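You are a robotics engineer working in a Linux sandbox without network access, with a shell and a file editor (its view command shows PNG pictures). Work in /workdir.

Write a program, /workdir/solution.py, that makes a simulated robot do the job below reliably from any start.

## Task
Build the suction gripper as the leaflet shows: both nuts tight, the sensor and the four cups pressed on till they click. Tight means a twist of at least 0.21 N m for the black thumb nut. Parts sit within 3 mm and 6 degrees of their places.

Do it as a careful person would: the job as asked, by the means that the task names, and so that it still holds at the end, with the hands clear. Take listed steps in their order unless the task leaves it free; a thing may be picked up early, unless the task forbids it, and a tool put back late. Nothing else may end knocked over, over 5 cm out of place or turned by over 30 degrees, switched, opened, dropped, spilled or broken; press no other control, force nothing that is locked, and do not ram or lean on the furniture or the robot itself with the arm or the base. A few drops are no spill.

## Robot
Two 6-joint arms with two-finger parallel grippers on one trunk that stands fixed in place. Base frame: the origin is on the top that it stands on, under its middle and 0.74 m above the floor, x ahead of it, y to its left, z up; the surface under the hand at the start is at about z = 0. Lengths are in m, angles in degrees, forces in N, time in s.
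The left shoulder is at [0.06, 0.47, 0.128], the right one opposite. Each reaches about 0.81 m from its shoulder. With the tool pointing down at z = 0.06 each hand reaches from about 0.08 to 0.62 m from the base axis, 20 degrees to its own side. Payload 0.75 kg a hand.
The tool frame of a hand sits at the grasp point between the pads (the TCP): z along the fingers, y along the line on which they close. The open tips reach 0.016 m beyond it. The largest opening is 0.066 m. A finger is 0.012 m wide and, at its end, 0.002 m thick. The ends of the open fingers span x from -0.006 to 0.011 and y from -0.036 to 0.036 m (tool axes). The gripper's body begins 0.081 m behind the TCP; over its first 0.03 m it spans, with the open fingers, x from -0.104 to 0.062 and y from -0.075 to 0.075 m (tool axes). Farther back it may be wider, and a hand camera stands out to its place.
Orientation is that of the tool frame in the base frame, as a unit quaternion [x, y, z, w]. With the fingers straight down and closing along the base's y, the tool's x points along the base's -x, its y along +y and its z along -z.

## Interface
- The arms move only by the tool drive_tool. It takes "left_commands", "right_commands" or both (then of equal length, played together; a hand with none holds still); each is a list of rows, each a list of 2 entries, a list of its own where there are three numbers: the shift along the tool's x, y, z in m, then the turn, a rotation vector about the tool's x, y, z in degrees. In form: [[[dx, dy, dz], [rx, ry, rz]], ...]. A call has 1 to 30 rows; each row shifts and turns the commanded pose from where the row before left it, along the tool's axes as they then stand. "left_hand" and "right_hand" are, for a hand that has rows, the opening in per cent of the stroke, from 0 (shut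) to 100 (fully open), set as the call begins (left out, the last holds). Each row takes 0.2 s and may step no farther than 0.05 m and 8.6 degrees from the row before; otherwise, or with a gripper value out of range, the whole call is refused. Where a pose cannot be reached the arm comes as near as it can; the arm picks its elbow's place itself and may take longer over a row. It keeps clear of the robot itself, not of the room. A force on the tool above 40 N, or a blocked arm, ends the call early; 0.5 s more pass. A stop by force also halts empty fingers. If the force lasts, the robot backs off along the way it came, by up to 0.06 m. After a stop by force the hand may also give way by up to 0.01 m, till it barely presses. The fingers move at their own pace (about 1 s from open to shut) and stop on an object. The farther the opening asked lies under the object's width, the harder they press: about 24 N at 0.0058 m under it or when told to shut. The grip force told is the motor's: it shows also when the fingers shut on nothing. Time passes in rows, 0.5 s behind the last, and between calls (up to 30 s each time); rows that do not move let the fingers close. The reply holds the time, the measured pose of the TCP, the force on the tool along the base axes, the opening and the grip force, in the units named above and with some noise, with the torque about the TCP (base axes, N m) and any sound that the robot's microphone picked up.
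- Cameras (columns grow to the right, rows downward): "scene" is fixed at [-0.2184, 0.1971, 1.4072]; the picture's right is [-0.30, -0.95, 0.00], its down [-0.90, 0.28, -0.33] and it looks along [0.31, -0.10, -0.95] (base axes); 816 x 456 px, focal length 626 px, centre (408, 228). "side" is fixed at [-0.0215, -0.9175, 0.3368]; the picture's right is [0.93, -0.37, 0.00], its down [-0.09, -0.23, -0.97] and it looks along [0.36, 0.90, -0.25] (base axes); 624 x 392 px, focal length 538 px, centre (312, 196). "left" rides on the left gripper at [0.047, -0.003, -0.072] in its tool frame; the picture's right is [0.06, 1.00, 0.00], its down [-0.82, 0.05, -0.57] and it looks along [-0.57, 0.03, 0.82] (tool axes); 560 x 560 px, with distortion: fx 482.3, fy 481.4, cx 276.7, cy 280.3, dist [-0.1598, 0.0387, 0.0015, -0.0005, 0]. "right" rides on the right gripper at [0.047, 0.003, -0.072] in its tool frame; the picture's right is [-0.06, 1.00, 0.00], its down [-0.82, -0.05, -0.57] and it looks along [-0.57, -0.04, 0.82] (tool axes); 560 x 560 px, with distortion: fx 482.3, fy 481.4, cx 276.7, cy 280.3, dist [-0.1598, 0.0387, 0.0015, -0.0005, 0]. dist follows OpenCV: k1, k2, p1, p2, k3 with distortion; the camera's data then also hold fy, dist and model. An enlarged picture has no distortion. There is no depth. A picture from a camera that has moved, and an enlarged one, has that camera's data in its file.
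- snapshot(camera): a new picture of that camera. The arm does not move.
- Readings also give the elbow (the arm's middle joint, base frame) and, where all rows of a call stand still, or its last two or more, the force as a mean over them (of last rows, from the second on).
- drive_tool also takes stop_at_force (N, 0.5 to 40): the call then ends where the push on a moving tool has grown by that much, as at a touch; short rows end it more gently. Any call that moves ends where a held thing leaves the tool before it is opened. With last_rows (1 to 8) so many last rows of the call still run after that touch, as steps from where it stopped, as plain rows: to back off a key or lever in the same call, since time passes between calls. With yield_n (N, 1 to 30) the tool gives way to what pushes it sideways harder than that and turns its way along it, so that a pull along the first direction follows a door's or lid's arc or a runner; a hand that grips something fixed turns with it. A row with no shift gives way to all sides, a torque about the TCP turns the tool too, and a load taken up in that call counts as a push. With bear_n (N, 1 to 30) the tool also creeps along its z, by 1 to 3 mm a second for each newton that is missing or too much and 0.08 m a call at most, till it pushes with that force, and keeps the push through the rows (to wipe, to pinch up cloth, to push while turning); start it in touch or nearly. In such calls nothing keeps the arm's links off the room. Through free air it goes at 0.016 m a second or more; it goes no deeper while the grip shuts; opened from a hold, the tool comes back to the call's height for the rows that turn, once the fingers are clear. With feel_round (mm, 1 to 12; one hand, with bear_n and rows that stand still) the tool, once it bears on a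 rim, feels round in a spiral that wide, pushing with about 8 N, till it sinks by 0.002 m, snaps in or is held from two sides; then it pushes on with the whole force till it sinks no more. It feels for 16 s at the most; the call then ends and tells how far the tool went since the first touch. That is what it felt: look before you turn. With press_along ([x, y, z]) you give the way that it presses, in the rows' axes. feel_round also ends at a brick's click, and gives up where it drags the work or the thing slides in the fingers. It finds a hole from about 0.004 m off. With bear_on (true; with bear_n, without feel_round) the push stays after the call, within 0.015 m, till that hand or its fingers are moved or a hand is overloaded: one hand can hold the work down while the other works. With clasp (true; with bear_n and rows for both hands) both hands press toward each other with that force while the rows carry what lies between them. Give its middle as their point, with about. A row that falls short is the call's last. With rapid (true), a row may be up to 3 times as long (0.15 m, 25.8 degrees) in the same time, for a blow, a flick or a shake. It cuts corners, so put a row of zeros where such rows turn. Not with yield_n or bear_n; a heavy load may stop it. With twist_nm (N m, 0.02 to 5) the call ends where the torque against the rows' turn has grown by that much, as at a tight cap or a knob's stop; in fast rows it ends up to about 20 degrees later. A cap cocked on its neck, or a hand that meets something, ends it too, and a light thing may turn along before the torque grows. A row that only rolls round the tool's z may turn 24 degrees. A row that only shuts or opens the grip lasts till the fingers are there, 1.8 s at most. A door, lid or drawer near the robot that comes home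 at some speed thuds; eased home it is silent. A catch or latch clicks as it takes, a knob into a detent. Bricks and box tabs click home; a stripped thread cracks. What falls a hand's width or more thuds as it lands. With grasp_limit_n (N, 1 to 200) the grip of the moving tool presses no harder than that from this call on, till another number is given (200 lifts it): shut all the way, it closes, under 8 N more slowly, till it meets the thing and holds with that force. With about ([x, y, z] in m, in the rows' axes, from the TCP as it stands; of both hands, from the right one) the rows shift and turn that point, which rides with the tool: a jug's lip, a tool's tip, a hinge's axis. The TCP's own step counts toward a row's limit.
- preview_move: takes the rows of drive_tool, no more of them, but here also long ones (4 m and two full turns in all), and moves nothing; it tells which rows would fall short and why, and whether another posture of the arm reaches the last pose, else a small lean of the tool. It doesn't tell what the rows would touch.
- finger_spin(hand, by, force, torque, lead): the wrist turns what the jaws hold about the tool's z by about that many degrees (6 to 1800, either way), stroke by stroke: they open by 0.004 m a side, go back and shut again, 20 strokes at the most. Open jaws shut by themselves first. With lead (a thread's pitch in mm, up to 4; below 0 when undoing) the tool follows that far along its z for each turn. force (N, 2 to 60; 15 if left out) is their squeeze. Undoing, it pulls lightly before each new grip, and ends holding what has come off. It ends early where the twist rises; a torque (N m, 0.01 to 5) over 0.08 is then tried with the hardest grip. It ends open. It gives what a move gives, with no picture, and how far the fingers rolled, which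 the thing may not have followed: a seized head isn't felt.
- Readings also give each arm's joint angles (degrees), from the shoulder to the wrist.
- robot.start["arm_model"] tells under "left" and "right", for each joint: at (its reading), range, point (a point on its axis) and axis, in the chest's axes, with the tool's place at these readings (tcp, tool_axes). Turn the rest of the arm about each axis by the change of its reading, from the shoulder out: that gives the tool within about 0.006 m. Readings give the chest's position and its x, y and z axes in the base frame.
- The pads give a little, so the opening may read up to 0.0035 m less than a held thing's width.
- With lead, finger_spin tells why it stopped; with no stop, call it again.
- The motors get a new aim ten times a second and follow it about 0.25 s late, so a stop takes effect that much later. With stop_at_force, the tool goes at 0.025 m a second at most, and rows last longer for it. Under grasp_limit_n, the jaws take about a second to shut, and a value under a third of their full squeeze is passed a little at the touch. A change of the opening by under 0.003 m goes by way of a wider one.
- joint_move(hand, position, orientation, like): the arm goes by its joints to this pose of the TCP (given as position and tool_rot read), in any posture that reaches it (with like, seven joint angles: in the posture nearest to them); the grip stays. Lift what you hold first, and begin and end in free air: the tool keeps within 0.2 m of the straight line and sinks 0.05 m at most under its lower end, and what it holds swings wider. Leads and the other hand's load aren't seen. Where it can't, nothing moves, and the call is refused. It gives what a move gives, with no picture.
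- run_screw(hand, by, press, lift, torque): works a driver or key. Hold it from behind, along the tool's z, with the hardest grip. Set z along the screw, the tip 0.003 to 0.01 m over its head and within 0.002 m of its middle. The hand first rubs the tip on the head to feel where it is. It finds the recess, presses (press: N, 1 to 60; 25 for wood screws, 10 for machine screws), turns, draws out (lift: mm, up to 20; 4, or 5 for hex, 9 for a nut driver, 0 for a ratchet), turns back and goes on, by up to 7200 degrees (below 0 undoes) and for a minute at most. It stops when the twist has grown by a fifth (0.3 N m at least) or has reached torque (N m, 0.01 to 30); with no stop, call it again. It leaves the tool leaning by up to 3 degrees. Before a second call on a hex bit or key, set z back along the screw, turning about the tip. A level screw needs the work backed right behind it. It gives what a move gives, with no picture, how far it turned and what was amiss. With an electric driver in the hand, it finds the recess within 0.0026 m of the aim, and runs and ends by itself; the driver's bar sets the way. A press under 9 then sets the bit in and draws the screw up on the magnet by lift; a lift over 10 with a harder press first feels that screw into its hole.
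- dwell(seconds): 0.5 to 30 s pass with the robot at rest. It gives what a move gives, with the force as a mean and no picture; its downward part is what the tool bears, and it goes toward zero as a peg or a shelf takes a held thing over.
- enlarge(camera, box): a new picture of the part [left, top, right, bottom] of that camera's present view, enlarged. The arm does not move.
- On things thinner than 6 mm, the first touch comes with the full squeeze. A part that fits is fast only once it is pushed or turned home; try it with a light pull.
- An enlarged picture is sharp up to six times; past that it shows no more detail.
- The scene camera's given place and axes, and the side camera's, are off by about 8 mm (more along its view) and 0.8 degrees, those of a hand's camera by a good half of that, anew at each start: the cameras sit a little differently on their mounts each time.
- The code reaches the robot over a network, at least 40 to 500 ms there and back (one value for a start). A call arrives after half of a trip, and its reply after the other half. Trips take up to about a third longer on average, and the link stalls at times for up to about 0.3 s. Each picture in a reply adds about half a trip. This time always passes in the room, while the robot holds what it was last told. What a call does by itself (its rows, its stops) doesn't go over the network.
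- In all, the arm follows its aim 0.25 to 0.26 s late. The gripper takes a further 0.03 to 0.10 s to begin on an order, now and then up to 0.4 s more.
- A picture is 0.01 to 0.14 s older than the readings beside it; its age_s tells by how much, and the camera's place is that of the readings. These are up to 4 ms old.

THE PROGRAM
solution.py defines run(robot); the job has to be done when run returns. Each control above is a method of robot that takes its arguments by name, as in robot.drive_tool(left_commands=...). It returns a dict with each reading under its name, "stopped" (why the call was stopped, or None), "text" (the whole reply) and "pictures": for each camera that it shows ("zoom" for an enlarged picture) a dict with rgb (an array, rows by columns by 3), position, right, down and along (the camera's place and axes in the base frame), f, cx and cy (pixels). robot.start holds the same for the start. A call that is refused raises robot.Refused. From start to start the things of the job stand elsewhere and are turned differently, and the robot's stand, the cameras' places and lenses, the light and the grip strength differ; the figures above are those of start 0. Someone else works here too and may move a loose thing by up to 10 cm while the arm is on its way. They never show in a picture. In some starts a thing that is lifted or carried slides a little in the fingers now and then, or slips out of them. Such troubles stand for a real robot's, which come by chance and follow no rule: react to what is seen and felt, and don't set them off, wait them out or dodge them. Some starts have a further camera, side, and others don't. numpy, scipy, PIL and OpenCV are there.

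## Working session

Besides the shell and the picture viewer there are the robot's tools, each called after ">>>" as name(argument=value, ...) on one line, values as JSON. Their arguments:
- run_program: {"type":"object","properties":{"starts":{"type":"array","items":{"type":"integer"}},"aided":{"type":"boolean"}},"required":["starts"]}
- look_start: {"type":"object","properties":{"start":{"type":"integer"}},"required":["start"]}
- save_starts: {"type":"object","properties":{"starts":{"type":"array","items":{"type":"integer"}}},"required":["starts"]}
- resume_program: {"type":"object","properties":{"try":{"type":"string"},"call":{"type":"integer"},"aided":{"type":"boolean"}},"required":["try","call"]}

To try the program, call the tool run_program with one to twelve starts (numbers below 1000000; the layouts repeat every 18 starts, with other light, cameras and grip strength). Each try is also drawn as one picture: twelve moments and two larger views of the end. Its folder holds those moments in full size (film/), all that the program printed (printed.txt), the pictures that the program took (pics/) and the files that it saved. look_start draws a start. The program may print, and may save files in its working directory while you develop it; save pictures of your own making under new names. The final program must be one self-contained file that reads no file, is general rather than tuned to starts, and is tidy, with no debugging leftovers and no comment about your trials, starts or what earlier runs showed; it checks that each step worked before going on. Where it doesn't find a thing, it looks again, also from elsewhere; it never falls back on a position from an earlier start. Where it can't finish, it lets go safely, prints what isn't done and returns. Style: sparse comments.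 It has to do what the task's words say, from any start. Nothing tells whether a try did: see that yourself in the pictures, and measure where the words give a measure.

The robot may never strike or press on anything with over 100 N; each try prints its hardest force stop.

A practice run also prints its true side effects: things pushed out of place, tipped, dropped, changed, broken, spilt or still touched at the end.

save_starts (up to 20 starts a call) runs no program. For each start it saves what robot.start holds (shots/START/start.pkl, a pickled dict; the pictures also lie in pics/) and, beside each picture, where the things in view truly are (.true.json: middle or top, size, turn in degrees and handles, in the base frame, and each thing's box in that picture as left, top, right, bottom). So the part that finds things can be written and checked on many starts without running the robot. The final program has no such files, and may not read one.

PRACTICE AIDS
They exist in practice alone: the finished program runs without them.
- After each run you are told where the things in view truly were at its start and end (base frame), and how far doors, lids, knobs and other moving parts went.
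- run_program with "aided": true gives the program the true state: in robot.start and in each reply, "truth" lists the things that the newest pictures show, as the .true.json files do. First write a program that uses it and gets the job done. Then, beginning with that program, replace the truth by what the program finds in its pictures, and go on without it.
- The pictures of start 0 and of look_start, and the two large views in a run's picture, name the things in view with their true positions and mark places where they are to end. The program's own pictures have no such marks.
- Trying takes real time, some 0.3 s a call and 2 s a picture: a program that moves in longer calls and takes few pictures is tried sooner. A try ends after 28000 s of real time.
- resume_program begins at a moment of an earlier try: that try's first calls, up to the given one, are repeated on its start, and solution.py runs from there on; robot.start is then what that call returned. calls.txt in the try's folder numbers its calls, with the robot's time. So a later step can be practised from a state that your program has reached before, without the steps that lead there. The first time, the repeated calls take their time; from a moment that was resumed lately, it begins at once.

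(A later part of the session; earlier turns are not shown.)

```bash
cd /workdir/dev; cat p3_vision.py; cat p7_find.py
```

```text
# ---------------------------------------------------------------- pictures

def grown(mask, radius):
    return cv2.dilate(mask.astype(np.uint8), cv2.getStructuringElement(cv2.MORPH_ELLIPSE, (2 * radius + 1,) * 2)) > 0


def doubled(normals):
    nx, ny = normals.T
    return np.c_[nx * nx - ny * ny, 2 * nx * ny]


class View:
    """One picture, with the means to match model edges in it."""

    def __init__(self, picture):
        self.rgb = picture["rgb"]
        self.size = np.array(self.rgb.shape[1::-1])
        self.K = np.array([[picture["f"], 0, picture["cx"] - 0.5],
                           [0, picture.get("fy", picture["f"]), picture["cy"] - 0.5], [0, 0, 1]])
        if "dist" in picture:
            maps = cv2.initUndistortRectifyMap(self.K, np.array(picture["dist"], float), None, self.K,
                                               self.rgb.shape[1::-1], cv2.CV_32FC1)
            self.rgb = cv2.remap(self.rgb, *maps, cv2.INTER_CUBIC, borderMode=cv2.BORDER_REPLICATE)
        u, _, v = np.linalg.svd(np.c_[picture["right"], picture["down"], picture["along"]])
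        self.camera = pose(u @ v, picture["position"])
        self.free = np.ones(self.rgb.shape[:2], bool)

    @functools.lru_cache(maxsize=1)
    def gradients(self):
        lab = cv2.GaussianBlur(cv2.cvtColor(self.rgb.astype(np.float32) / 255, cv2.COLOR_RGB2Lab), (0, 0), 0.8)
        return cv2.Sobel(lab, cv2.CV_32F, 1, 0, scale=1 / 8), cv2.Sobel(lab, cv2.CV_32F, 0, 1, scale=1 / 8)

    def project(self, points):
        """Pixels of points given in the camera's frame."""
        return points[:, :2] / np.maximum(points[:, 2:], MM) * self.K.diagonal()[:2] + self.K[:2, 2]

    def pixels(self, points):
        return self.project(apply(inverse(self.camera), np.atleast_2d(points)))

    def on_level(self, pixels, height):
        pixels = np.atleast_2d(pixels)
        rays = np.c_[pixels, np.ones(len(pixels))] @ (self.camera[:3, :3] @ np.linalg.inv(self.K)).T
        return self.camera[:3, 3] + rays * (height - self.camera[2, 3]) / np.minimum(rays[:, 2:], -0.05)

    def shadow(self, points):
        """The pixels that the hull of points in the camera's frame covers."""
        mask = np.zeros(self.free.shape, np.uint8)
        points = points[points[:, 2] > 0.005]
        if len(points):
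            hull = cv2.convexHull(self.project(points).round().astype(np.int32))
            cv2.fillConvexPoly(mask, hull, 1)
        return mask > 0

    def ignore(self, mask):
        self.free[:] = np.logical_not(mask)
        self.field.cache_clear()

    def shows(self, pixels, margin=3):
        inside = ((pixels > margin) & (pixels < self.size - 1 - margin)).all(1)
        u, v = np.where(inside[:, None], pixels, 0).round().astype(int).T
        return inside & self.free[v, u]

    def visible(self, model, T, blockers=None):
        """Points and tangents of the model's edges that show when it is at T in the camera's frame."""
        eye = inverse(T)[:3, 3]
        points, tangents = model.outline(eye)
        seen = apply(T, points)
        keep = self.shows(self.project(seen)) & (seen[:, 2] > 0.01)
        keep[keep] = ~model.solids.hide(eye, points[keep])
        if blockers:
            keep[keep] = ~blockers.hide(np.zeros(3), seen[keep])
        return points[keep], tangents[keep]

    def normals(self, T, points, tangents):
        pixels = self.project(apply(T, points))
        along = unit(self.project(apply(T, points + 1e-4 * tangents)) - pixels)
        return pixels, along[:, ::-1] * (1, -1)

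    def edges_near(self, pixels, normals, reach):
        """Offsets and strengths of the edges that cross each normal."""
        steps = np.arange(-reach - 1, reach + 1.5)
        u, v = np.moveaxis(pixels[:, None] + normals[:, None] * steps[:, None], 2, 0).astype(np.float32)
        gx, gy = (cv2.remap(g, u, v, cv2.INTER_LINEAR) for g in self.gradients())
        nx, ny = normals.T[:, :, None, None].astype(np.float32)
        across = np.sqrt(np.square(gx * nx + gy * ny).sum(2))
        along = np.sqrt(np.square(gx * ny - gy * nx).sum(2))[:, 1:-1]
        before, here, after = across[:, :-2], across[:, 1:-1], across[:, 2:]
        peak = (here >= before) & (here > after) & (here > 0.7) & (along < 0.6 * here)
        offsets = steps[1:-1] + 0.5 * (before - after) / np.minimum(before - 2 * here + after, -1e-6)
        return np.where(peak, offsets, 0), np.where(peak, here / (here + 2.5), 0)

    @functools.lru_cache(maxsize=3)
    def field(self, blur):
        """The direction of the edges near each pixel, as the cosine and sine of twice its angle."""
        gx, gy = self.gradients()
        xx, yy, xy = (gx ** 2).sum(2), (gy ** 2).sum(2), (gx * gy).sum(2)
        field = np.dstack([xx - yy, 2 * xy]) * (self.free / (xx + yy + 6))[..., None].astype(np.float32)
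        return cv2.GaussianBlur(field, (0, 0), blur)

    def stripes(self, points):
        """How strongly the picture is striped across a line of points in the camera's frame."""
        pixels = self.project(points)
        u, v = pixels[self.shows(pixels)].round().astype(int).T
        return (self.field(2)[v, u] @ doubled(unit(pixels[-1:] - pixels[:1]))[0]).sum() / len(points)

    def shift_scores(self, pixels, normals, step, reach):
        """How well the edges agree with the picture for every shift, in steps of so many pixels."""
        field = np.ascontiguousarray(self.field(0.7 * step)[::step, ::step])
        cells = (pixels / step).round().astype(int)
        lo, r = cells.min(0), int(np.ceil(reach / step))
        template = np.zeros((*(cells.max(0) - lo + 1)[::-1], 2), np.float32)
        np.add.at(template, tuple((cells - lo).T[::-1]), doubled(normals))
        move = np.float32([[1, 0, r - lo[0]], [0, 1, r - lo[1]]])
        window = cv2.warpAffine(field, move, tuple(int(n) + 2 * r for n in template.shape[1::-1]),
                                flags=cv2.INTER_NEAREST)
        return cv2.matchTemplate(window, template, cv2.TM_CCORR) / len(pixels)


class Match:
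    """A model fitted to a picture: its pose in the camera's frame and how well the edges bear it out."""

    def __init__(self, T, x, information, support, count):
        self.T, self.x, self.information, self.support, self.count = T, x, information, support, count

    @property
    def score(self):
        return self.support - 0.004 * (self.x @ self.x)


def slopes(view, T, modes, points):
    """Pixel motion of the points for a unit of each mode, a nudge in the camera's frame."""
    seen = apply(T, points)
    base = view.project(seen)
    return np.stack([view.project(seen + 1e-3 * (m[:3] + np.cross(m[3:], seen - T[:3, 3]))) - base
                     for m in modes.T], 2) * 1e3


def refine(view, edges, T, modes, x, widths):
    """Pulls the edge points onto the picture's edges within ever narrower widths."""
    prior = np.eye(len(x))
    for width in widths:
        now = nudge(T, modes @ x)
        pixels, normals = view.normals(now, *edges)
        J = np.einsum("nik,ni->nk", slopes(view, now, modes, edges[0]), normals)
        offsets, strengths = view.edges_near(pixels, normals, int(2.5 * width + 1.5))
        change = np.zeros(len(x))
        for _ in range(4):
            miss = offsets - (J @ change)[:, None]
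            likely = strengths * np.exp(-0.5 * (miss / width) ** 2)
            share = likely / (likely.sum(1, keepdims=True) + 0.15) / (width ** 2 + 3)
            information = J.T @ (J * share.sum(1, keepdims=True))
            change += np.linalg.solve(information + prior, J.T @ (share * miss).sum(1) - x - change)
        x = x + change
    return Match(nudge(T, modes @ x), x, information, likely.max(1).mean(), len(pixels))


def locate(view, model, T, modes, blockers=None):
    """Finds the model near the pose T; each column of modes is one standard deviation of that pose."""
    edges = view.visible(model, T, blockers)
    count = modes.shape[1]
    if len(edges[0]) < 12:
        return Match(T, np.zeros(count), np.zeros((count, count)), 0.0, 0)
    J = slopes(view, T, modes, edges[0])
    slide = J.mean(0)
    spread = slide @ slide.T + np.eye(2)
    bend = (J - slide).reshape(-1, count) / np.sqrt(len(J))
    to_modes = np.linalg.solve(slide.T @ slide + 4 * bend.T @ bend + np.eye(count), slide.T)
    bends = np.linalg.svd(bend, compute_uv=False)
    step = 2 if bends[0] < 4 else 3
    reach = min(3 * np.sqrt(np.linalg.eigvalsh(spread)[1]) + step, 150)
    rng = np.random.default_rng(0)
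    guesses = []
    for trial in range(int(min(np.prod(1 + bends / 2.5), 40))):
        x = rng.normal(size=count) * (trial > 0)
        x -= to_modes @ slide @ x
        scores = view.shift_scores(*view.normals(nudge(T, modes @ x), *edges), step, reach)
        moves = (np.indices(scores.shape)[::-1].reshape(2, -1).T - len(scores) // 2) * step
        scores = scores.ravel() - 0.004 * (moves @ np.linalg.inv(spread) * moves).sum(1)
        for _ in range(2):
            best = scores.argmax()
            guesses.append((scores[best], x + to_modes @ moves[best]))
            scores[np.abs(moves - moves[best]).max(1) < 2.5 * step] = -1
    guesses.sort(key=lambda guess: -guess[0])
    few = tuple(e[::1 + len(e) // 350] for e in edges)
    match = max((refine(view, few, T, modes, x, (3, 2, 1.3)) for _, x in guesses[:5]), key=lambda m: m.score)
    for scale in (5, 3):
        # Leave a wrong local fit along the directions that the picture pins least.
        values, vectors = np.linalg.eigh(match.information + np.eye(count))
        kicks = [side * vectors[:, k] * min(3 * scale / np.sqrt(values[k]), 1.5)
                 for k in range(min(count, 3)) for side in (-1, 1)]
        match = max([match] + [refine(view, few, T, modes, match.x + kick, (2, 1.3)) for kick in kicks],
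                    key=lambda m: m.score)
    edges = view.visible(model, match.T, blockers)
    if len(edges[0]) < 12:
        return Match(T, np.zeros(count), np.zeros((count, count)), 0.0, 0)
    return refine(view, edges, T, modes, match.x, (1.5, 1.0))


def scan(views, model, xs, ys, yaws, step):
    """Tries a model at every place and turn of a grid on the table; gives scores and poses, the best first."""
    shape = (int(np.ptp(xs) / step) + 1, int(np.ptp(ys) / step) + 1)
    middle = np.array([np.mean(xs), np.mean(ys), 0])
    eye = np.mean([view.camera[:3, 3] for view in views], 0) - middle + Z
    layers = [np.dstack([v.field(0.5 * step * v.K[0, 0] / v.camera[2, 3]), v.free.astype(np.float32)]) for v in views]
    found = []
    for yaw in yaws:
        R = about_z(yaw)
        keep = np.flatnonzero(~model.solids.hide(eye @ R, model.points))
        keep = keep[::1 + len(keep) // (250 if len(views) == 1 else 70)]
        points, tangents = model.points[keep] @ R.T, model.tangents[keep] @ R.T
        total = np.zeros((len(points), *shape[::-1], 2), np.float32)
        for view, layer in zip(views, layers):
            to_camera = inverse(view.camera)
            normals = doubled(view.normals(to_camera, points * Z + view.on_level(view.size * (0.5, 0.35), 0), tangents)[1])
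            for point, normal, sums in zip(points, normals, total):
                H = view.K @ np.c_[to_camera[:3, :2] * step, apply(to_camera, point + (xs[0], ys[0], 0))]
                seen = cv2.warpPerspective(layer, H, shape, flags=cv2.INTER_NEAREST | cv2.WARP_INVERSE_MAP)
                sums += cv2.transform(seen, np.array([[*normal, 0], [0, 0, 1]]))
        scores = (total[..., 0] / np.maximum(total[..., 1], 1)).mean(0)
        row, column = np.unravel_index(scores.argmax(), scores.shape)
        found.append((scores.max(), pose(R, (xs[0] + column * step, ys[0] + row * step, 0))))
    return sorted(found, key=lambda entry: -entry[0])


# ---------------------------------------------------------------- finding things on the table

CELL = 1.5 * MM
GRID = np.dstack(np.meshgrid(np.arange(-0.12, 0.72, CELL), np.arange(-0.62, 0.62, CELL), 0.0)).astype(np.float32)


class Part:
    """A part with its pose: on the table, in the tool's frame while held, in the body's frame once fitted."""

    def __init__(self, kind, T, quality=0.0):
        self.kind, self.T, self.quality = kind, T, quality
        self.failures = 0

    def middle(self):
        return apply(self.T, self.kind.middle)

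    def gap(self, point):
        """How far a point lies outside the box round the part."""
        skin, local = self.kind.model.skin, apply(inverse(self.T), point)
        return np.maximum(skin.min(0) - local, local - skin.max(0)).max()


def on_table(places):
    return (np.abs(places[..., :2] - (0.28, 0)) < (0.32, 0.545)).all(-1)


def on_map(view, image, height=0.0):
    """An image of this view as it lies on a level; zero where the view tells nothing."""
    to_camera = inverse(view.camera)
    H = view.K @ np.c_[to_camera[:3, :2] * CELL, apply(to_camera, GRID[0, 0] + height * Z)]
    laid = cv2.warpPerspective(np.float32(image * view.free), H, GRID.shape[1::-1],
                               flags=cv2.INTER_LINEAR | cv2.WARP_INVERSE_MAP)
    rays = GRID - np.float32(view.camera[:3, 3])
    ahead = rays @ np.float32(view.camera[:3, 2]) > 0.03
    return laid * (ahead & (np.hypot(rays[..., 0], rays[..., 1]) < 1.5 * view.camera[2, 3]))


def cast(eye, points):
    """Where points seem to lie on the table."""
    return eye + (points - eye) * eye[2] / np.maximum(eye[2] - points[:, 2:], 0.02)


def overlay(evidence, outline, reach, rim=4):
    """Slides an outline over a map of signs; gives its best score, which is 1 for a full fit, and that shift."""
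    cells = ((outline - GRID[0, 0])[:, :2] / CELL).round().astype(np.int32)
    lo, r = cells.min(0) - rim, int(reach / CELL)
    inside = np.zeros((cells.max(0) - lo + rim + 1)[::-1], np.uint8)
    cv2.fillConvexPoly(inside, cv2.convexHull(cells - lo), 1)
    around = grown(inside, rim) & (inside == 0)
    template = np.float32(0.65 * inside / inside.sum() - 0.35 * around / around.sum())
    window = cv2.warpAffine(evidence, np.float32([[1, 0, r - lo[0]], [0, 1, r - lo[1]]]),
                            tuple(int(n) + 2 * r for n in inside.shape[::-1]), flags=cv2.INTER_NEAREST)
    _, score, _, best = cv2.minMaxLoc(cv2.matchTemplate(window, template, cv2.TM_CCORR))
    return score, np.r_[np.subtract(best, r) * CELL, 0]


def tones(view):
    """Brightness, redness and blueness, as logarithms."""
    r, g, b = np.moveaxis(np.log(cv2.GaussianBlur(view.rgb.astype(np.float32), (0, 0), 1) + 4), 2, 0)
    return np.array([(r + g + b) / 3, r - g, b - g])


def colours(view, tint):
    """Signs that tell which pixels have a part's or a board's colour; tint is the table's redness and blueness."""
    bright, red, blue = tones(view) - np.float32([0, *tint])[:, None, None]
    size = int(0.06 * view.K[0, 0] / view.camera[2, 3])
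    around = cv2.morphologyEx(bright, cv2.MORPH_CLOSE, np.ones((size, size), np.uint8))
    dim = around - bright
    pink = cv2.GaussianBlur(blue + 0.4 * red, (0, 0), 1.5)
    grey = (np.abs(red) < 0.18) & (np.abs(blue - 0.1) < 0.25)
    dark = np.uint8(grey & ((dim > 0.3) & (pink > 0.02) | (dim > 1.4)))
    masks = {"blue": (blue > 0.22) & (red < -0.16), "green": (red < -0.35) & (np.abs(blue + 0.1) < 0.28),
             "orange": (red > 0.2) & (blue < -0.12) & (red > -0.33 * blue),
             "dark": cv2.morphologyEx(dark, cv2.MORPH_CLOSE, np.ones((size // 14, size // 14), np.uint8))}
    signs = {colour: 2.0 * mask - 1 for colour, mask in masks.items()}
    signs["board"] = np.clip(pink / 0.03 - 1.2, -1, 1) * (grey & (dim < 0.6))
    return signs


def find_leaflet(views):
    return scan(views, LEAFLET, (0.38, 0.72), (-0.25, 0.25), np.arange(-12, 13, 2) * DEG, 4 * MM)[0][1]


def find_boards(evidence):
    """The poses of both boards on a map of signs, each up to a half turn."""
    found = []
    for model in (CUP_BOARD, SPRING_BOARD):
        choices = []
        for yaw in np.arange(0, 180, 3) * DEG:
            T = pose(about_z(yaw), (0.3, 0, 0))
            score, move = overlay(evidence, apply(T, model.skin), 0.5, 8)
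            choices.append((score, shift(*move) @ T))
        score, T = max(choices, key=lambda choice: choice[0])
        if score > 0.35:
            found.append((model, T))
            evidence = np.where(footprint(apply(T, model.skin)), 0, evidence)
    return found


def footprint(points):
    cells = ((points - GRID[0, 0])[:, :2] / CELL).round().astype(np.int32)
    return cv2.fillConvexPoly(np.zeros(GRID.shape[:2], np.uint8), cv2.convexHull(cells), 1) > 0


def levels(boards, place):
    """The heights of what may lie under a place."""
    gap = min([model.solids.distance(apply(inverse(T), [place * (1, 1, 0) + BOARD / 2 * Z]))[0] for model, T in boards],
              default=1)
    return [0.0] if gap > 5 * MM else [BOARD] if gap < -5 * MM else [0.0, BOARD]


def fit_on_table(view, model, T, solids, across=2.5, yaw=8):
    """Fits a thing that rests near the pose T; the match's pose is given in the base frame."""
    to_camera = inverse(view.camera)
    # Each coil of a lying spring looks like its end: the coils bear it out, but do not tell how far along it lies.
    coiled = model is SPRING.model and abs(T[2, 2]) < 0.5
    axes = to_camera[:3, :3] @ about_z(bearing(T[:3, 2]))
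    modes = np.kron(np.eye(2), axes) * [0.4 if coiled else across, across, 1.2, 1.5, 1.5, yaw] * POSE_UNITS
    match = locate(view, model, to_camera @ T, modes, solids.moved(to_camera))
    if coiled:
        match.support += 0.35 * view.stripes(apply(match.T, np.outer(np.arange(3, 26) * MM, Z))) - 0.05
    match.T = view.camera @ match.T
    return match


def share_shown(view, part, solids):
    points = apply(part.T, part.kind.patch * 0.9 + part.kind.patch.mean(0) * 0.1)
    points = np.vstack([points, (points + points[::-1]) / 2])
    return (view.shows(view.pixels(points)) & ~solids.hide(view.camera[:3, 3], points, 2 * MM)).mean()


def find_parts(view, signs, boards, solids):
    """The parts that a view shows; solids are the fixed things that may hide them."""
    eye, found = view.camera[:3, 3], []
    clear = np.ones(GRID.shape[:2], np.float32)
    for colour in dict.fromkeys(kind.colour for kind in KINDS):
        kinds = [kind for kind in KINDS if kind.colour == colour]
        evidence = on_map(view, signs[colour])
        for model, T in boards:
            if model is CUP_BOARD and colour == "dark":
                evidence[footprint(cast(eye, apply(T, HOLDER)))] = 0
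        spots, tried = peaks(evidence * clear), np.zeros((0, 3))
        while len(spots := spots[(spatial.distance.cdist(spots, tried) > 9 * MM).all(1)]):
            spot = spots[-1]
            tried = np.vstack([tried, spot])
            part = explain(view, evidence * clear, spot, kinds, boards, solids)
            if part:
                found.append(part)
                solids = solids + part.kind.model.solids.moved(part.T)
                outline = part.kind.patch if part.kind is CROSS_ARM else part.kind.model.skin
                clear[footprint(cast(eye, apply(part.T, outline)))] = 0
                spots = peaks(evidence * clear)
    return found


def peaks(evidence):
    """The spots where a colour lies thickest, the thickest last."""
    strength = cv2.GaussianBlur(np.maximum(evidence, 0), (0, 0), 3)
    tops = (strength > 0.45) & (strength >= cv2.dilate(strength, np.ones((9, 9))))
    return GRID[tops][np.argsort(strength[tops])]


def guesses(view, evidence, spot, kinds, boards, solids):
    """Resting poses that would put a part's colour at a spot of the map, the likeliest first."""
    eye, found = view.camera[:3, 3], []
    for kind, height in itertools.product(kinds, (0.0, BOARD)):
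        for slant, azimuth in kind.attitudes({SPRING: 12, SENSOR: 48}.get(kind, 20)):
            T = kind.resting(height * Z, slant, azimuth)
            middle = apply(T, kind.patch.mean(0))
            place = spot + (eye - spot) * middle[2] / eye[2]
            T = shift(*(place - middle)) @ T
            if on_table(place) and height in levels(boards, apply(T, kind.middle)) and not solids.hide(eye, place[None])[0]:
                score, move = overlay(evidence, cast(eye, apply(T, kind.patch)), 0.45 * np.ptp(kind.patch[:, 0]))
                found.append((score, kind, slant, shift(*move * (1 - place[2] / eye[2])) @ T))
    least = max([0.33] + [guess[0] - 0.3 for guess in found])
    ranked = []
    for score, kind, slant, T in found:
        edges = view.visible(kind.model, inverse(view.camera) @ T) if score > least else [[]]
        if len(edges[0]) > 12:
            agreement = view.shift_scores(*view.normals(inverse(view.camera) @ T, *edges), 2, 2.2 / eye[2]).max()
            ranked.append((0.5 * score + agreement + 0.05 * (slant == 0), kind, slant, T))
    return [guess[1:] for guess in sorted(ranked, key=lambda guess: -guess[0])]


def explain(view, evidence, spot, kinds, boards, solids):
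    """The part that best accounts for a patch of colour, which seems to lie at a spot; or None."""
    eye, best, least, tries = view.camera[:3, 3], None, 0, collections.Counter()
    for kind, slant, T in guesses(view, evidence, spot, kinds, boards, solids):
        tries[kind, slant] += 1
        if tries[kind, slant] <= 2 + (slant > 0) and not (least > 1.02 and slant > 0):
            match = fit_on_table(view, kind.model, T, solids, 1.3 if kind is SPRING and tries[kind, slant] == 1 else 2.5)
            score = overlay(evidence, cast(eye, apply(match.T, kind.patch)), CELL)[0]
            merit, bonus = match.score + 0.5 * score, 0.06 * (slant == 0)
            enough = 0.6 if eye[2] > 0.27 else 0.66 if kind is SPRING and slant == 0 else 0.555
            inside = solids.distance(apply(match.T, kind.model.skin)).min() < -5 * MM
            if merit > max(least - bonus, enough) and match.support > 0.28 and score > 0.33 and not inside:
                sight = eye - apply(match.T, kind.middle)
                best, least = Part(kind, match.T, score * sight[2] ** 2 / np.linalg.norm(sight) ** 3), merit + bonus
    if best and share_shown(view, best, solids) > (0.4 if best.kind is CROSS_ARM else 0.8):
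        return best
    return None
```

```bash
cd /workdir/dev; cat p5_arm.py
```

```text
# ---------------------------------------------------------------- the arms

class Trouble(Exception):
    """A step did not go as planned."""


class Hopeless(Exception):
    """There is no use in trying again."""


MOUNTS = {"left": pose(turn(np.array([-28.1, -26.45, 83.65]) * DEG), (0.0473, -0.0031, -0.0709)),
          "right": pose(turn(np.array([-26.9, -28.5, 90.2]) * DEG), (0.0473, 0.0033, -0.0714))}
POSE_UNITS = np.repeat([MM, DEG], 3)
WIDEST = 0.066
PAD = np.array([4.5, 0, 12]) * MM
STIFFNESS = np.array([43, 265, 227, 10.4, 37, 10.4])
JITTER = np.array([0.07, 0.07, 0.15, 0.07, 0.07, 0.07]) * DEG
# Joint offsets, sag under the arm's weight, and the set of the base and of the gripper.
ERROR_SIZES = np.r_[np.array([1.3, 0.7, 0.6, 2.2, 1.8, 3.5, 0.8, 0.8, 2.5]) * DEG,
                    np.repeat([1.0, 0.3, 1.2, 0.35], 3) * np.tile(POSE_UNITS, 2)]


def weight_levers(q):
    """How hard gravity pulls on each joint, as a lever in metres."""
    fore = about_y(q[1] + q[2])
    rolled = fore @ about_z(q[3])
    tool = rolled @ about_y(q[4])[:, 2]
    moment = 0.1 * np.cross(tool, -Z)
    elbow = 0.22 * fore[0, 2] + 0.55 * moment[1]
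    return np.array([0, 0.28 * np.sin(q[1] + ELBOW_SET) + elbow, elbow, moment @ fore[:, 2], moment @ rolled[:, 1], 0])


def friction_band(q):
    """The middle and half width of the band in which an aim can lead the joints without moving them."""
    levers = weight_levers(q)
    middle = -np.array([0, 0.3, 0, 0, 0, 0]) - np.array([0, 2.6, 1.6, 11, 3, 0]) * levers
    half = np.array([0.11, 0.5, 0.45, 0.2, 0.2, 0.15]) + np.array([0, 1.0, 0, 0, 0, 0]) * np.abs(levers)
    return middle * DEG, half * DEG


def cholesky(covariance):
    values, vectors = np.linalg.eigh(covariance / np.outer(POSE_UNITS, POSE_UNITS))
    return POSE_UNITS[:, None] * vectors * np.sqrt(np.maximum(values, 1e-6))


def derivative(function, x, sizes):
    """How a pose changes with each of its parameters."""
    base = function(x)
    return np.stack([difference(function(x + 0.01 * step), base) / (0.01 * step.sum()) for step in np.diag(sizes)], 1)


class Ear:
    """Counts the parts that have clicked home and not popped off again."""

    def __init__(self):
        self.latched = 0

    def hear(self, reply):
        sounds = str(reply.get("heard"))
        self.latched += sounds.count("snap") + sounds.count("click") - sounds.count("pop")
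        return reply


class Arm:
    def __init__(self, robot, ear, name):
        self.robot, self.ear, self.name = robot, ear, name
        self.side = 1 if name == "left" else -1
        self.shoulder = np.array([0.06, 0.47 * self.side, 0.128])
        self.signs = np.array([-self.side, 1, 1, -self.side, 1, -self.side])
        self.errors = np.zeros(len(ERROR_SIZES))
        self.mount = MOUNTS[name]
        self.mount_doubt = np.diag(np.square([5.5, 5.5, 5.5, 0.5, 0.5, 0.5] * POSE_UNITS))
        self.learnt = np.zeros((2, 6))
        self.offsets, self.shunned = [], []
        self.aim = self.goal = None
        self.held = self.grip = None
        self.table_tones = []
        self.read(robot.start)

    def read(self, reply):
        q = np.delete(reply[self.name + "_joint angles"], 2) * DEG * self.signs
        told = pose(Rotation.from_quat(reply[self.name + "_tool_rot"]).as_matrix(), reply[self.name + "_position"])
        weights = 0.035 * DEG / (0.12 * POSE_UNITS)
        J = jacobian(q, self.shoulder) * weights[:, None]
        miss = difference(told, forward(q, self.shoulder)) * weights
        self.q = q + np.linalg.solve(J.T @ J + np.eye(6), J.T @ miss)
        self.opening = reply[self.name + "_opening"]
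        self.twist = reply[self.name + "_torque"][2]
        return reply

    def tool(self, q=None, errors=None):
        """Where the tool truly is at these readings."""
        q = self.q if q is None else q
        e = self.errors if errors is None else errors
        bent = q + e[:6] + np.array([0, e[6], e[7], e[8], e[8], 0]) * weight_levers(q) * (0, 2, 2, 1, 1, 0)
        return nudge(forward(bent, self.shoulder), e[9:15], self.shoulder) @ pose(turn(e[18:]), e[15:18])

    def camera(self):
        return self.tool() @ self.mount

    def joints(self, T):
        """The readings at which the tool is truly at T."""
        q = backward(T, self.shoulder)
        for _ in range(3):
            if not np.isnan(q[0]):
                q = backward(T @ inverse(self.tool(q)) @ forward(q, self.shoulder), self.shoulder)
        return q

    def call(self, control, **arguments):
        aim, self.aim = self.aim, None
        reply = self.read(self.ear.hear(getattr(self.robot, control)(**arguments)))
        if not (reply["stopped"] or "bear_n" in arguments or "out of reach" in reply["text"]):
            self.aim = aim
        return reply

    def take_aim(self, q):
        """Sends the arm to known aims, which the rows that follow build on."""
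        T = forward(q + friction_band(q)[0], self.shoulder)
        aim = backward(T, self.shoulder)
        reply = self.call("joint_move", hand=self.name, position=T[:3, 3].tolist(),
                          orientation=Rotation.from_matrix(T[:3, :3]).as_quat().tolist(),
                          like=np.insert(aim * self.signs / DEG, 2, 0).tolist())
        self.aim = None if reply["stopped"] else aim

    def known_aim(self):
        """The aim, taken anew if a stop or a search has changed it."""
        if self.aim is None:
            self.take_aim(self.q)
        if self.aim is None:
            raise Trouble("the %s arm is blocked" % self.name)
        return self.aim

    def send(self, aims, opening=None, **options):
        rows, last = [], self.known_aim()
        for aim in aims:
            for count in range(1, 60):
                poses = [forward(via, self.shoulder) for via in np.linspace(last, aim, count + 1)]
                moves = np.array([difference(inverse(a) @ b, np.eye(4)) for a, b in zip(poses, poses[1:])]).reshape(-1, 2, 3)
                if (np.linalg.norm(moves, axis=2) < (0.045, 7.8 * DEG)).all():
                    break
            rows += (moves / [[1], [DEG]]).tolist()
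            last = aim
        self.aim = last
        return self.drive(rows, opening, **options)

    def drive(self, rows, opening=None, **options):
        if opening is not None:
            options[self.name + "_hand"] = float(np.clip(100 * opening / WIDEST, 0, 100))
        for first in range(0, len(rows), 30):
            reply = self.call("drive_tool", **{self.name + "_commands": rows[first:first + 30]}, **options)
            if reply["stopped"]:
                break
        return reply

    def lead(self, q, way):
        """The aim that drags each joint to q, moving the way given (-1 to 1)."""
        middle, half = friction_band(q)
        down, up = middle - half + self.learnt[0], middle + half + self.learnt[1]
        return q + (up + down) / 2 + way * (up - down) / 2

    def follow(self, path, learn=0.0, **options):
        """Drives through joint readings, one row each, allowing for sag and friction."""
        start = self.q
        middle, half = friction_band(start)
        if self.aim is not None and (np.abs(self.aim - start - middle) > half + 1.2 * DEG).any():
            self.aim = None
        steps = np.diff([start] + list(path), axis=0)
        share = np.linalg.norm(steps, axis=1, keepdims=True)
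        ways = np.clip(steps * share.sum() / np.maximum(share, 1e-9) / (0.06 * DEG), -1, 1)
        for row in range(1, len(ways)):
            ways[row] = ways[row] if share[row] > 1e-9 else ways[row - 1]
        reply = self.send([self.lead(q, way) for q, way in zip(path, ways)], **options)
        if learn and not reply["stopped"]:
            miss = np.clip(path[-1] - self.q, -0.6 * DEG, 0.6 * DEG)
            stuck = np.abs(self.q - start) < 0.3 * np.abs(path[-1] - start)
            self.learnt += np.where(stuck, miss + 0.04 * DEG * ways[-1], learn * miss) * [ways[-1] < -0.9, ways[-1] > 0.9]
            self.learnt = np.clip(self.learnt, -0.7 * DEG, 0.7 * DEG)
        return reply

    def paces(self, a, b, length, angle):
        """How many steps it takes between two postures if none is to be longer than these."""
        far = np.linalg.norm(forward(a, self.shoulder)[:3, 3] - forward(b, self.shoulder)[:3, 3])
        return int(max(far / length, np.abs(b - a).max() / angle)) + 1

    def travel(self, path, **options):
        """Drives through postures, easing in at each."""
        rows = []
        for a, b in zip([self.q] + path, path):
            if not np.array_equal(a, b):
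                count = self.paces(a, b, 35 * MM, 7 * DEG)
                rows += [a + (b - a) * share / count for share in [*range(1, count), count - 0.35, count]]
        return self.follow(rows + [path[-1]], **options)

    def line(self, T, pace, learn=0.0, **options):
        """Moves the tool straight to T, by so many metres a row."""
        start = self.tool()
        gap = difference(T, start)
        count = int(max(np.linalg.norm(gap[:3]), 0.15 * np.linalg.norm(gap[3:])) / pace) + 1
        shares = np.linspace(0, 1, count + 1)[1:]
        if pace > 4 * MM and count > 1:
            shares = np.r_[shares[:-1], 1 - np.array([0.4, 0.12, 0]) / count]
        path = [self.joints(nudge(start, gap * share)) for share in shares]
        if np.isnan(path).any():
            raise Trouble("out of reach")
        return self.follow(path, learn, **options)

    def rest(self, rows=1, **options):
        return self.drive([[[0, 0, 0], [0, 0, 0]]] * rows, **options)

    def relax(self, rows=1, **options):
        """Takes the aim back to the middle of the friction band, so that the arm neither creeps nor presses."""
        return self.send([self.lead(self.q, 0)] * rows, **options)

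    def bring(self, q, point, place, R):
        """Readings near q that put a point of the tool at a place with the elbow left alone, the tool nearly at R."""
        q, free = q.copy(), [0, 1, 3, 4, 5]
        weights = np.repeat([1 / (0.02 * MM), 1 / DEG], 3)
        for _ in range(3):
            now, J = self.tool(q), jacobian(q, self.shoulder)
            J[:3] += np.cross(J[3:].T, now[:3, :3] @ point).T
            wish = np.r_[place - apply(now, point), turn_vector(R @ now[:3, :3].T)]
            q[free] += np.linalg.lstsq(J[:, free] * weights[:, None], wish * weights, rcond=None)[0]
        return q

    def stroke(self, T, point, offset=np.zeros(3), pace=2 * MM, learn=0.0, **options):
        """Takes a point of the tool to where T puts it, plus an offset; the elbow, which jitters most, stays still."""
        start, goal = apply(self.tool(), point), apply(T, point) + offset
        count = int(np.linalg.norm(goal - start) / pace) + 1
        path = [self.q]
        for share in np.linspace(0, 1, count + 1)[1:]:
            place = start + (goal - start) * share
            if not offset[:2].any() and goal[2] < start[2]:
                place[:2] = goal[:2]
            path.append(self.bring(path[-1], point, place, T[:3, :3]))
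        return self.follow(path[1:], learn, **options)

    def approach(self, T, point, height, across, **options):
        """Brings a point of the tool to a height over where T puts it, coming from above."""
        q = self.bring(self.joints(T), point, apply(T, point) + (height + 8 * MM) * Z, T[:3, :3])
        if not np.isfinite(q).all():
            raise Trouble("out of reach")
        count = self.paces(self.q, q, 8 * MM, 4 * DEG)
        self.follow([*np.linspace(self.q, q, count + 1)[1:], q], 0.3, **options)
        self.stroke(T, point, height * Z, learn=0.5)
        return self.settle(T, point, height, across)

    def roll(self, angle, pace=23.9 * DEG, **options):
        """Turns the last joint alone, by so much a row."""
        count = int(abs(angle) / pace) + 1
        if self.aim is not None:
            self.aim = self.aim + np.r_[np.zeros(5), angle]
        return self.drive([[[0, 0, 0], [0, 0, angle / count / DEG]]] * count, **options)

    def feel_round(self, width):
        """Lets a held part that bears on a rim seek its hole."""
        return self.rest(3, bear_n=4, feel_round=width / MM, press_along=(-self.tool()[2, :3]).tolist())

    def press(self, force, point, rows=4, **options):
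        """Pushes straight down at a point of the tool, by the aims that make the joints' springs bear that force."""
        J = jacobian(self.q, self.shoulder)
        load = -force * (J[2] + np.cross(J[3:].T, self.tool()[:3, :3] @ point)[:, 2])
        aim = self.lead(self.q, np.array([0, 1, 0, 0, 0, 0])) + load / STIFFNESS
        return self.send(list(np.linspace(self.known_aim(), aim, rows + 1)[1:]) + [aim], **options)

    def settle(self, T, point, height, across, along=1.2 * MM, tries=8):
        """Corrects till a point of the tool stands so high over where T puts it; tells what is left."""
        for attempt in range(tries + 1):
            miss = apply(T, point) + height * Z - apply(self.tool(), point)
            if np.hypot(*miss[:2]) < across and abs(miss[2]) < along or attempt == tries:
                return miss
            J = jacobian(self.q, self.shoulder)
            J[:3] += np.cross(J[3:].T, self.tool()[:3, :3] @ point).T
            scale = np.array([across, across, along, *[0.7 * DEG] * 3])
            wish = np.r_[miss, np.zeros(3)] / scale
            self.follow([self.q + sparse_step(J / scale[:, None], wish)], learn=0.4)

    def view(self):
        view = View(self.ear.hear(self.robot.snapshot(camera=self.name))["pictures"][self.name])
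        # The picture is newer than the readings; its stated place tells how far the arm has crept since.
        self.offsets.append(view.camera[:3, 3] - (forward(self.q, self.shoulder) @ MOUNTS[self.name])[:3, 3])
        crept = self.offsets[-1] - np.median(self.offsets, 0) * (1, 1, 0)
        J = jacobian(self.q, self.shoulder)[:3, :3]
        self.q = self.q + np.r_[np.linalg.solve(J.T @ J + 0.003 * np.eye(3), J.T @ crept), 0, 0, 0]
        view.camera = self.camera()
        return view

    def mask_fingers(self, view):
        mask = False
        for side in (-1, 1):
            hull = apply(inverse(self.mount), finger_points(FINGER_HULL, self.opening, side))
            mask |= view.shadow(np.vstack([np.linspace(a, b, 12) for a, b in itertools.combinations(hull, 2)]))
        view.ignore(grown(mask, 3))
        return view

    def in_hand(self):
        """The solids of the fingers and of what they hold, in the camera's frame."""
        solids = fingers_model(self.opening).solids
        if self.held:
            solids += self.held.kind.model.solids.moved(self.held.T)
        return solids.moved(inverse(self.mount))

    def squared(self, T):
        """The pose T of the held part, as the shut fingers centre it and square it between them."""
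        G, point = self.grip.G, self.grip.point
        error = shift(*-point) @ T @ inverse(G) @ shift(*point)
        return nudge(G, difference(error, np.eye(4)) * (1, 0, 1, 0, 1, 0), point)

    def see_held(self, view):
        """Measures how the held part sits in the fingers; tells whether it is there."""
        fingers = fingers_model(self.opening + 0.6 * MM).solids.moved(inverse(self.mount))
        to_camera, kind = inverse(self.mount), self.held.kind
        lever = np.eye(6)
        lever[:3, 3:] = np.cross(np.eye(3), to_camera[:3, :3] @ (self.held.T[:3, 3] - PAD)).T
        for sizes in ((2, 0.7, 2, 1.5, 4, 1.5), (5, 1, 5, 3, 14, 3), (5, 2, 5, 7, 14, 7)):
            modes = lever @ np.kron(np.eye(2), to_camera[:3, :3]) * sizes * POSE_UNITS
            match = locate(view, kind.model, to_camera @ self.squared(self.held.T), modes, fingers)
            if match.support > 0.27 and match.x @ match.x < 16:
                self.held.T = self.mount @ match.T
                return True
        return False

    def see_fingers(self, view):
        """Refines the camera's place on the gripper by the fingers' outline."""
        T = inverse(self.mount)
        lever = np.eye(6)
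        lever[:3, 3:] = np.cross(np.eye(3), T[:3, 3]).T
        modes = lever @ cholesky(self.mount_doubt)
        view.ignore(False)
        match = locate(view, fingers_model(self.opening), T, modes)
        if match.support > 0.45:
            self.mount = inverse(match.T)
            modes = np.linalg.solve(lever, modes)
            self.mount_doubt = modes @ np.linalg.inv(match.information + np.eye(6)) @ modes.T
        self.mask_fingers(view)


def sparse_step(J, wish):
    """The joint change that does most of what is wished with few joints, since each that moves adds jitter."""
    best = None
    for count in (1, 2, 3, 4):
        for chosen in map(list, itertools.combinations(range(6), count)):
            change = np.zeros(6)
            change[chosen] = np.linalg.lstsq(J[:, chosen], wish, rcond=None)[0]
            cost = np.sum(np.square(J @ change - wish)) + np.sum(np.square((J * JITTER)[:, chosen]))
            if best is None or cost < best[0]:
                best = cost, change
    return best[1]


class Calibration:
    """Estimates the errors of both arms and the place of the body from pictures of the body."""
    UNMODELLED = np.diag(np.square([0.3, 0.3, 0.5, 0.25, 0.25, 0.15] * POSE_UNITS))

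    def __init__(self, arms, place):
        self.arms = arms
        self.model = BODY
        self.sizes = np.r_[ERROR_SIZES, ERROR_SIZES, 18 * MM, 18 * MM, 3 * DEG]
        self.x, self.P = np.r_[np.zeros(2 * len(ERROR_SIZES)), place], np.diag(self.sizes ** 2)
        self.loosen(0, 0)

    def loosen(self, distance, angle):
        """Folds the sightings into the prior and allows that the body has moved since."""
        self.P[-3:, -3:] += np.diag(np.square([distance, distance, angle]))
        self.prior, self.sightings = (self.x, self.P), []

    def body(self, x=None):
        x = self.x if x is None else x
        return pose(about_z(x[-1]), (x[-3], x[-2], 0))

    def share(self, arm):
        return self.arms.index(arm) * len(ERROR_SIZES) + np.arange(len(ERROR_SIZES))

    def expect(self, arm, q):
        """The body's pose in the arm's camera, and its derivative."""
        def seen(y):
            return inverse(arm.tool(q, y[:-3]) @ arm.mount) @ self.body(y)

        used = np.r_[self.share(arm), -3:0]
        H = np.zeros((6, len(self.x)))
        H[:, used] = derivative(seen, self.x[used], self.sizes[used])
        return seen(self.x[used]), H

    def observe(self, arm, view, blockers=None, learn=True):
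        T, H = self.expect(arm, arm.q)
        modes = cholesky(H @ self.P @ H.T + self.UNMODELLED)
        match = locate(view, self.model, T, modes, blockers)
        match.good = match.support > 0.3 and match.support * match.count > 20 and match.x @ match.x < 40
        if match.good and learn:
            if len(self.sightings) > 14:
                self.loosen(0, 0)
            spread = modes @ np.linalg.inv(match.information + 0.02 * np.eye(6))
            self.sightings.append((arm, arm.q, nudge(match.T, spread @ match.x),
                                   np.linalg.inv(spread @ modes.T + self.UNMODELLED)))
            self.solve()
            view.camera = arm.camera()
        return match

    def solve(self):
        for _ in range(3):
            information = np.linalg.inv(self.prior[1])
            pull = information @ (self.prior[0] - self.x)
            for arm, q, seen, weight in self.sightings:
                T, H = self.expect(arm, q)
                information = information + H.T @ weight @ H
                pull = pull + H.T @ weight @ difference(seen, T)
            self.P = np.linalg.inv(information)
            self.x = self.x + self.P @ pull
        for arm in self.arms:
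            arm.errors = self.x[self.share(arm)]
```

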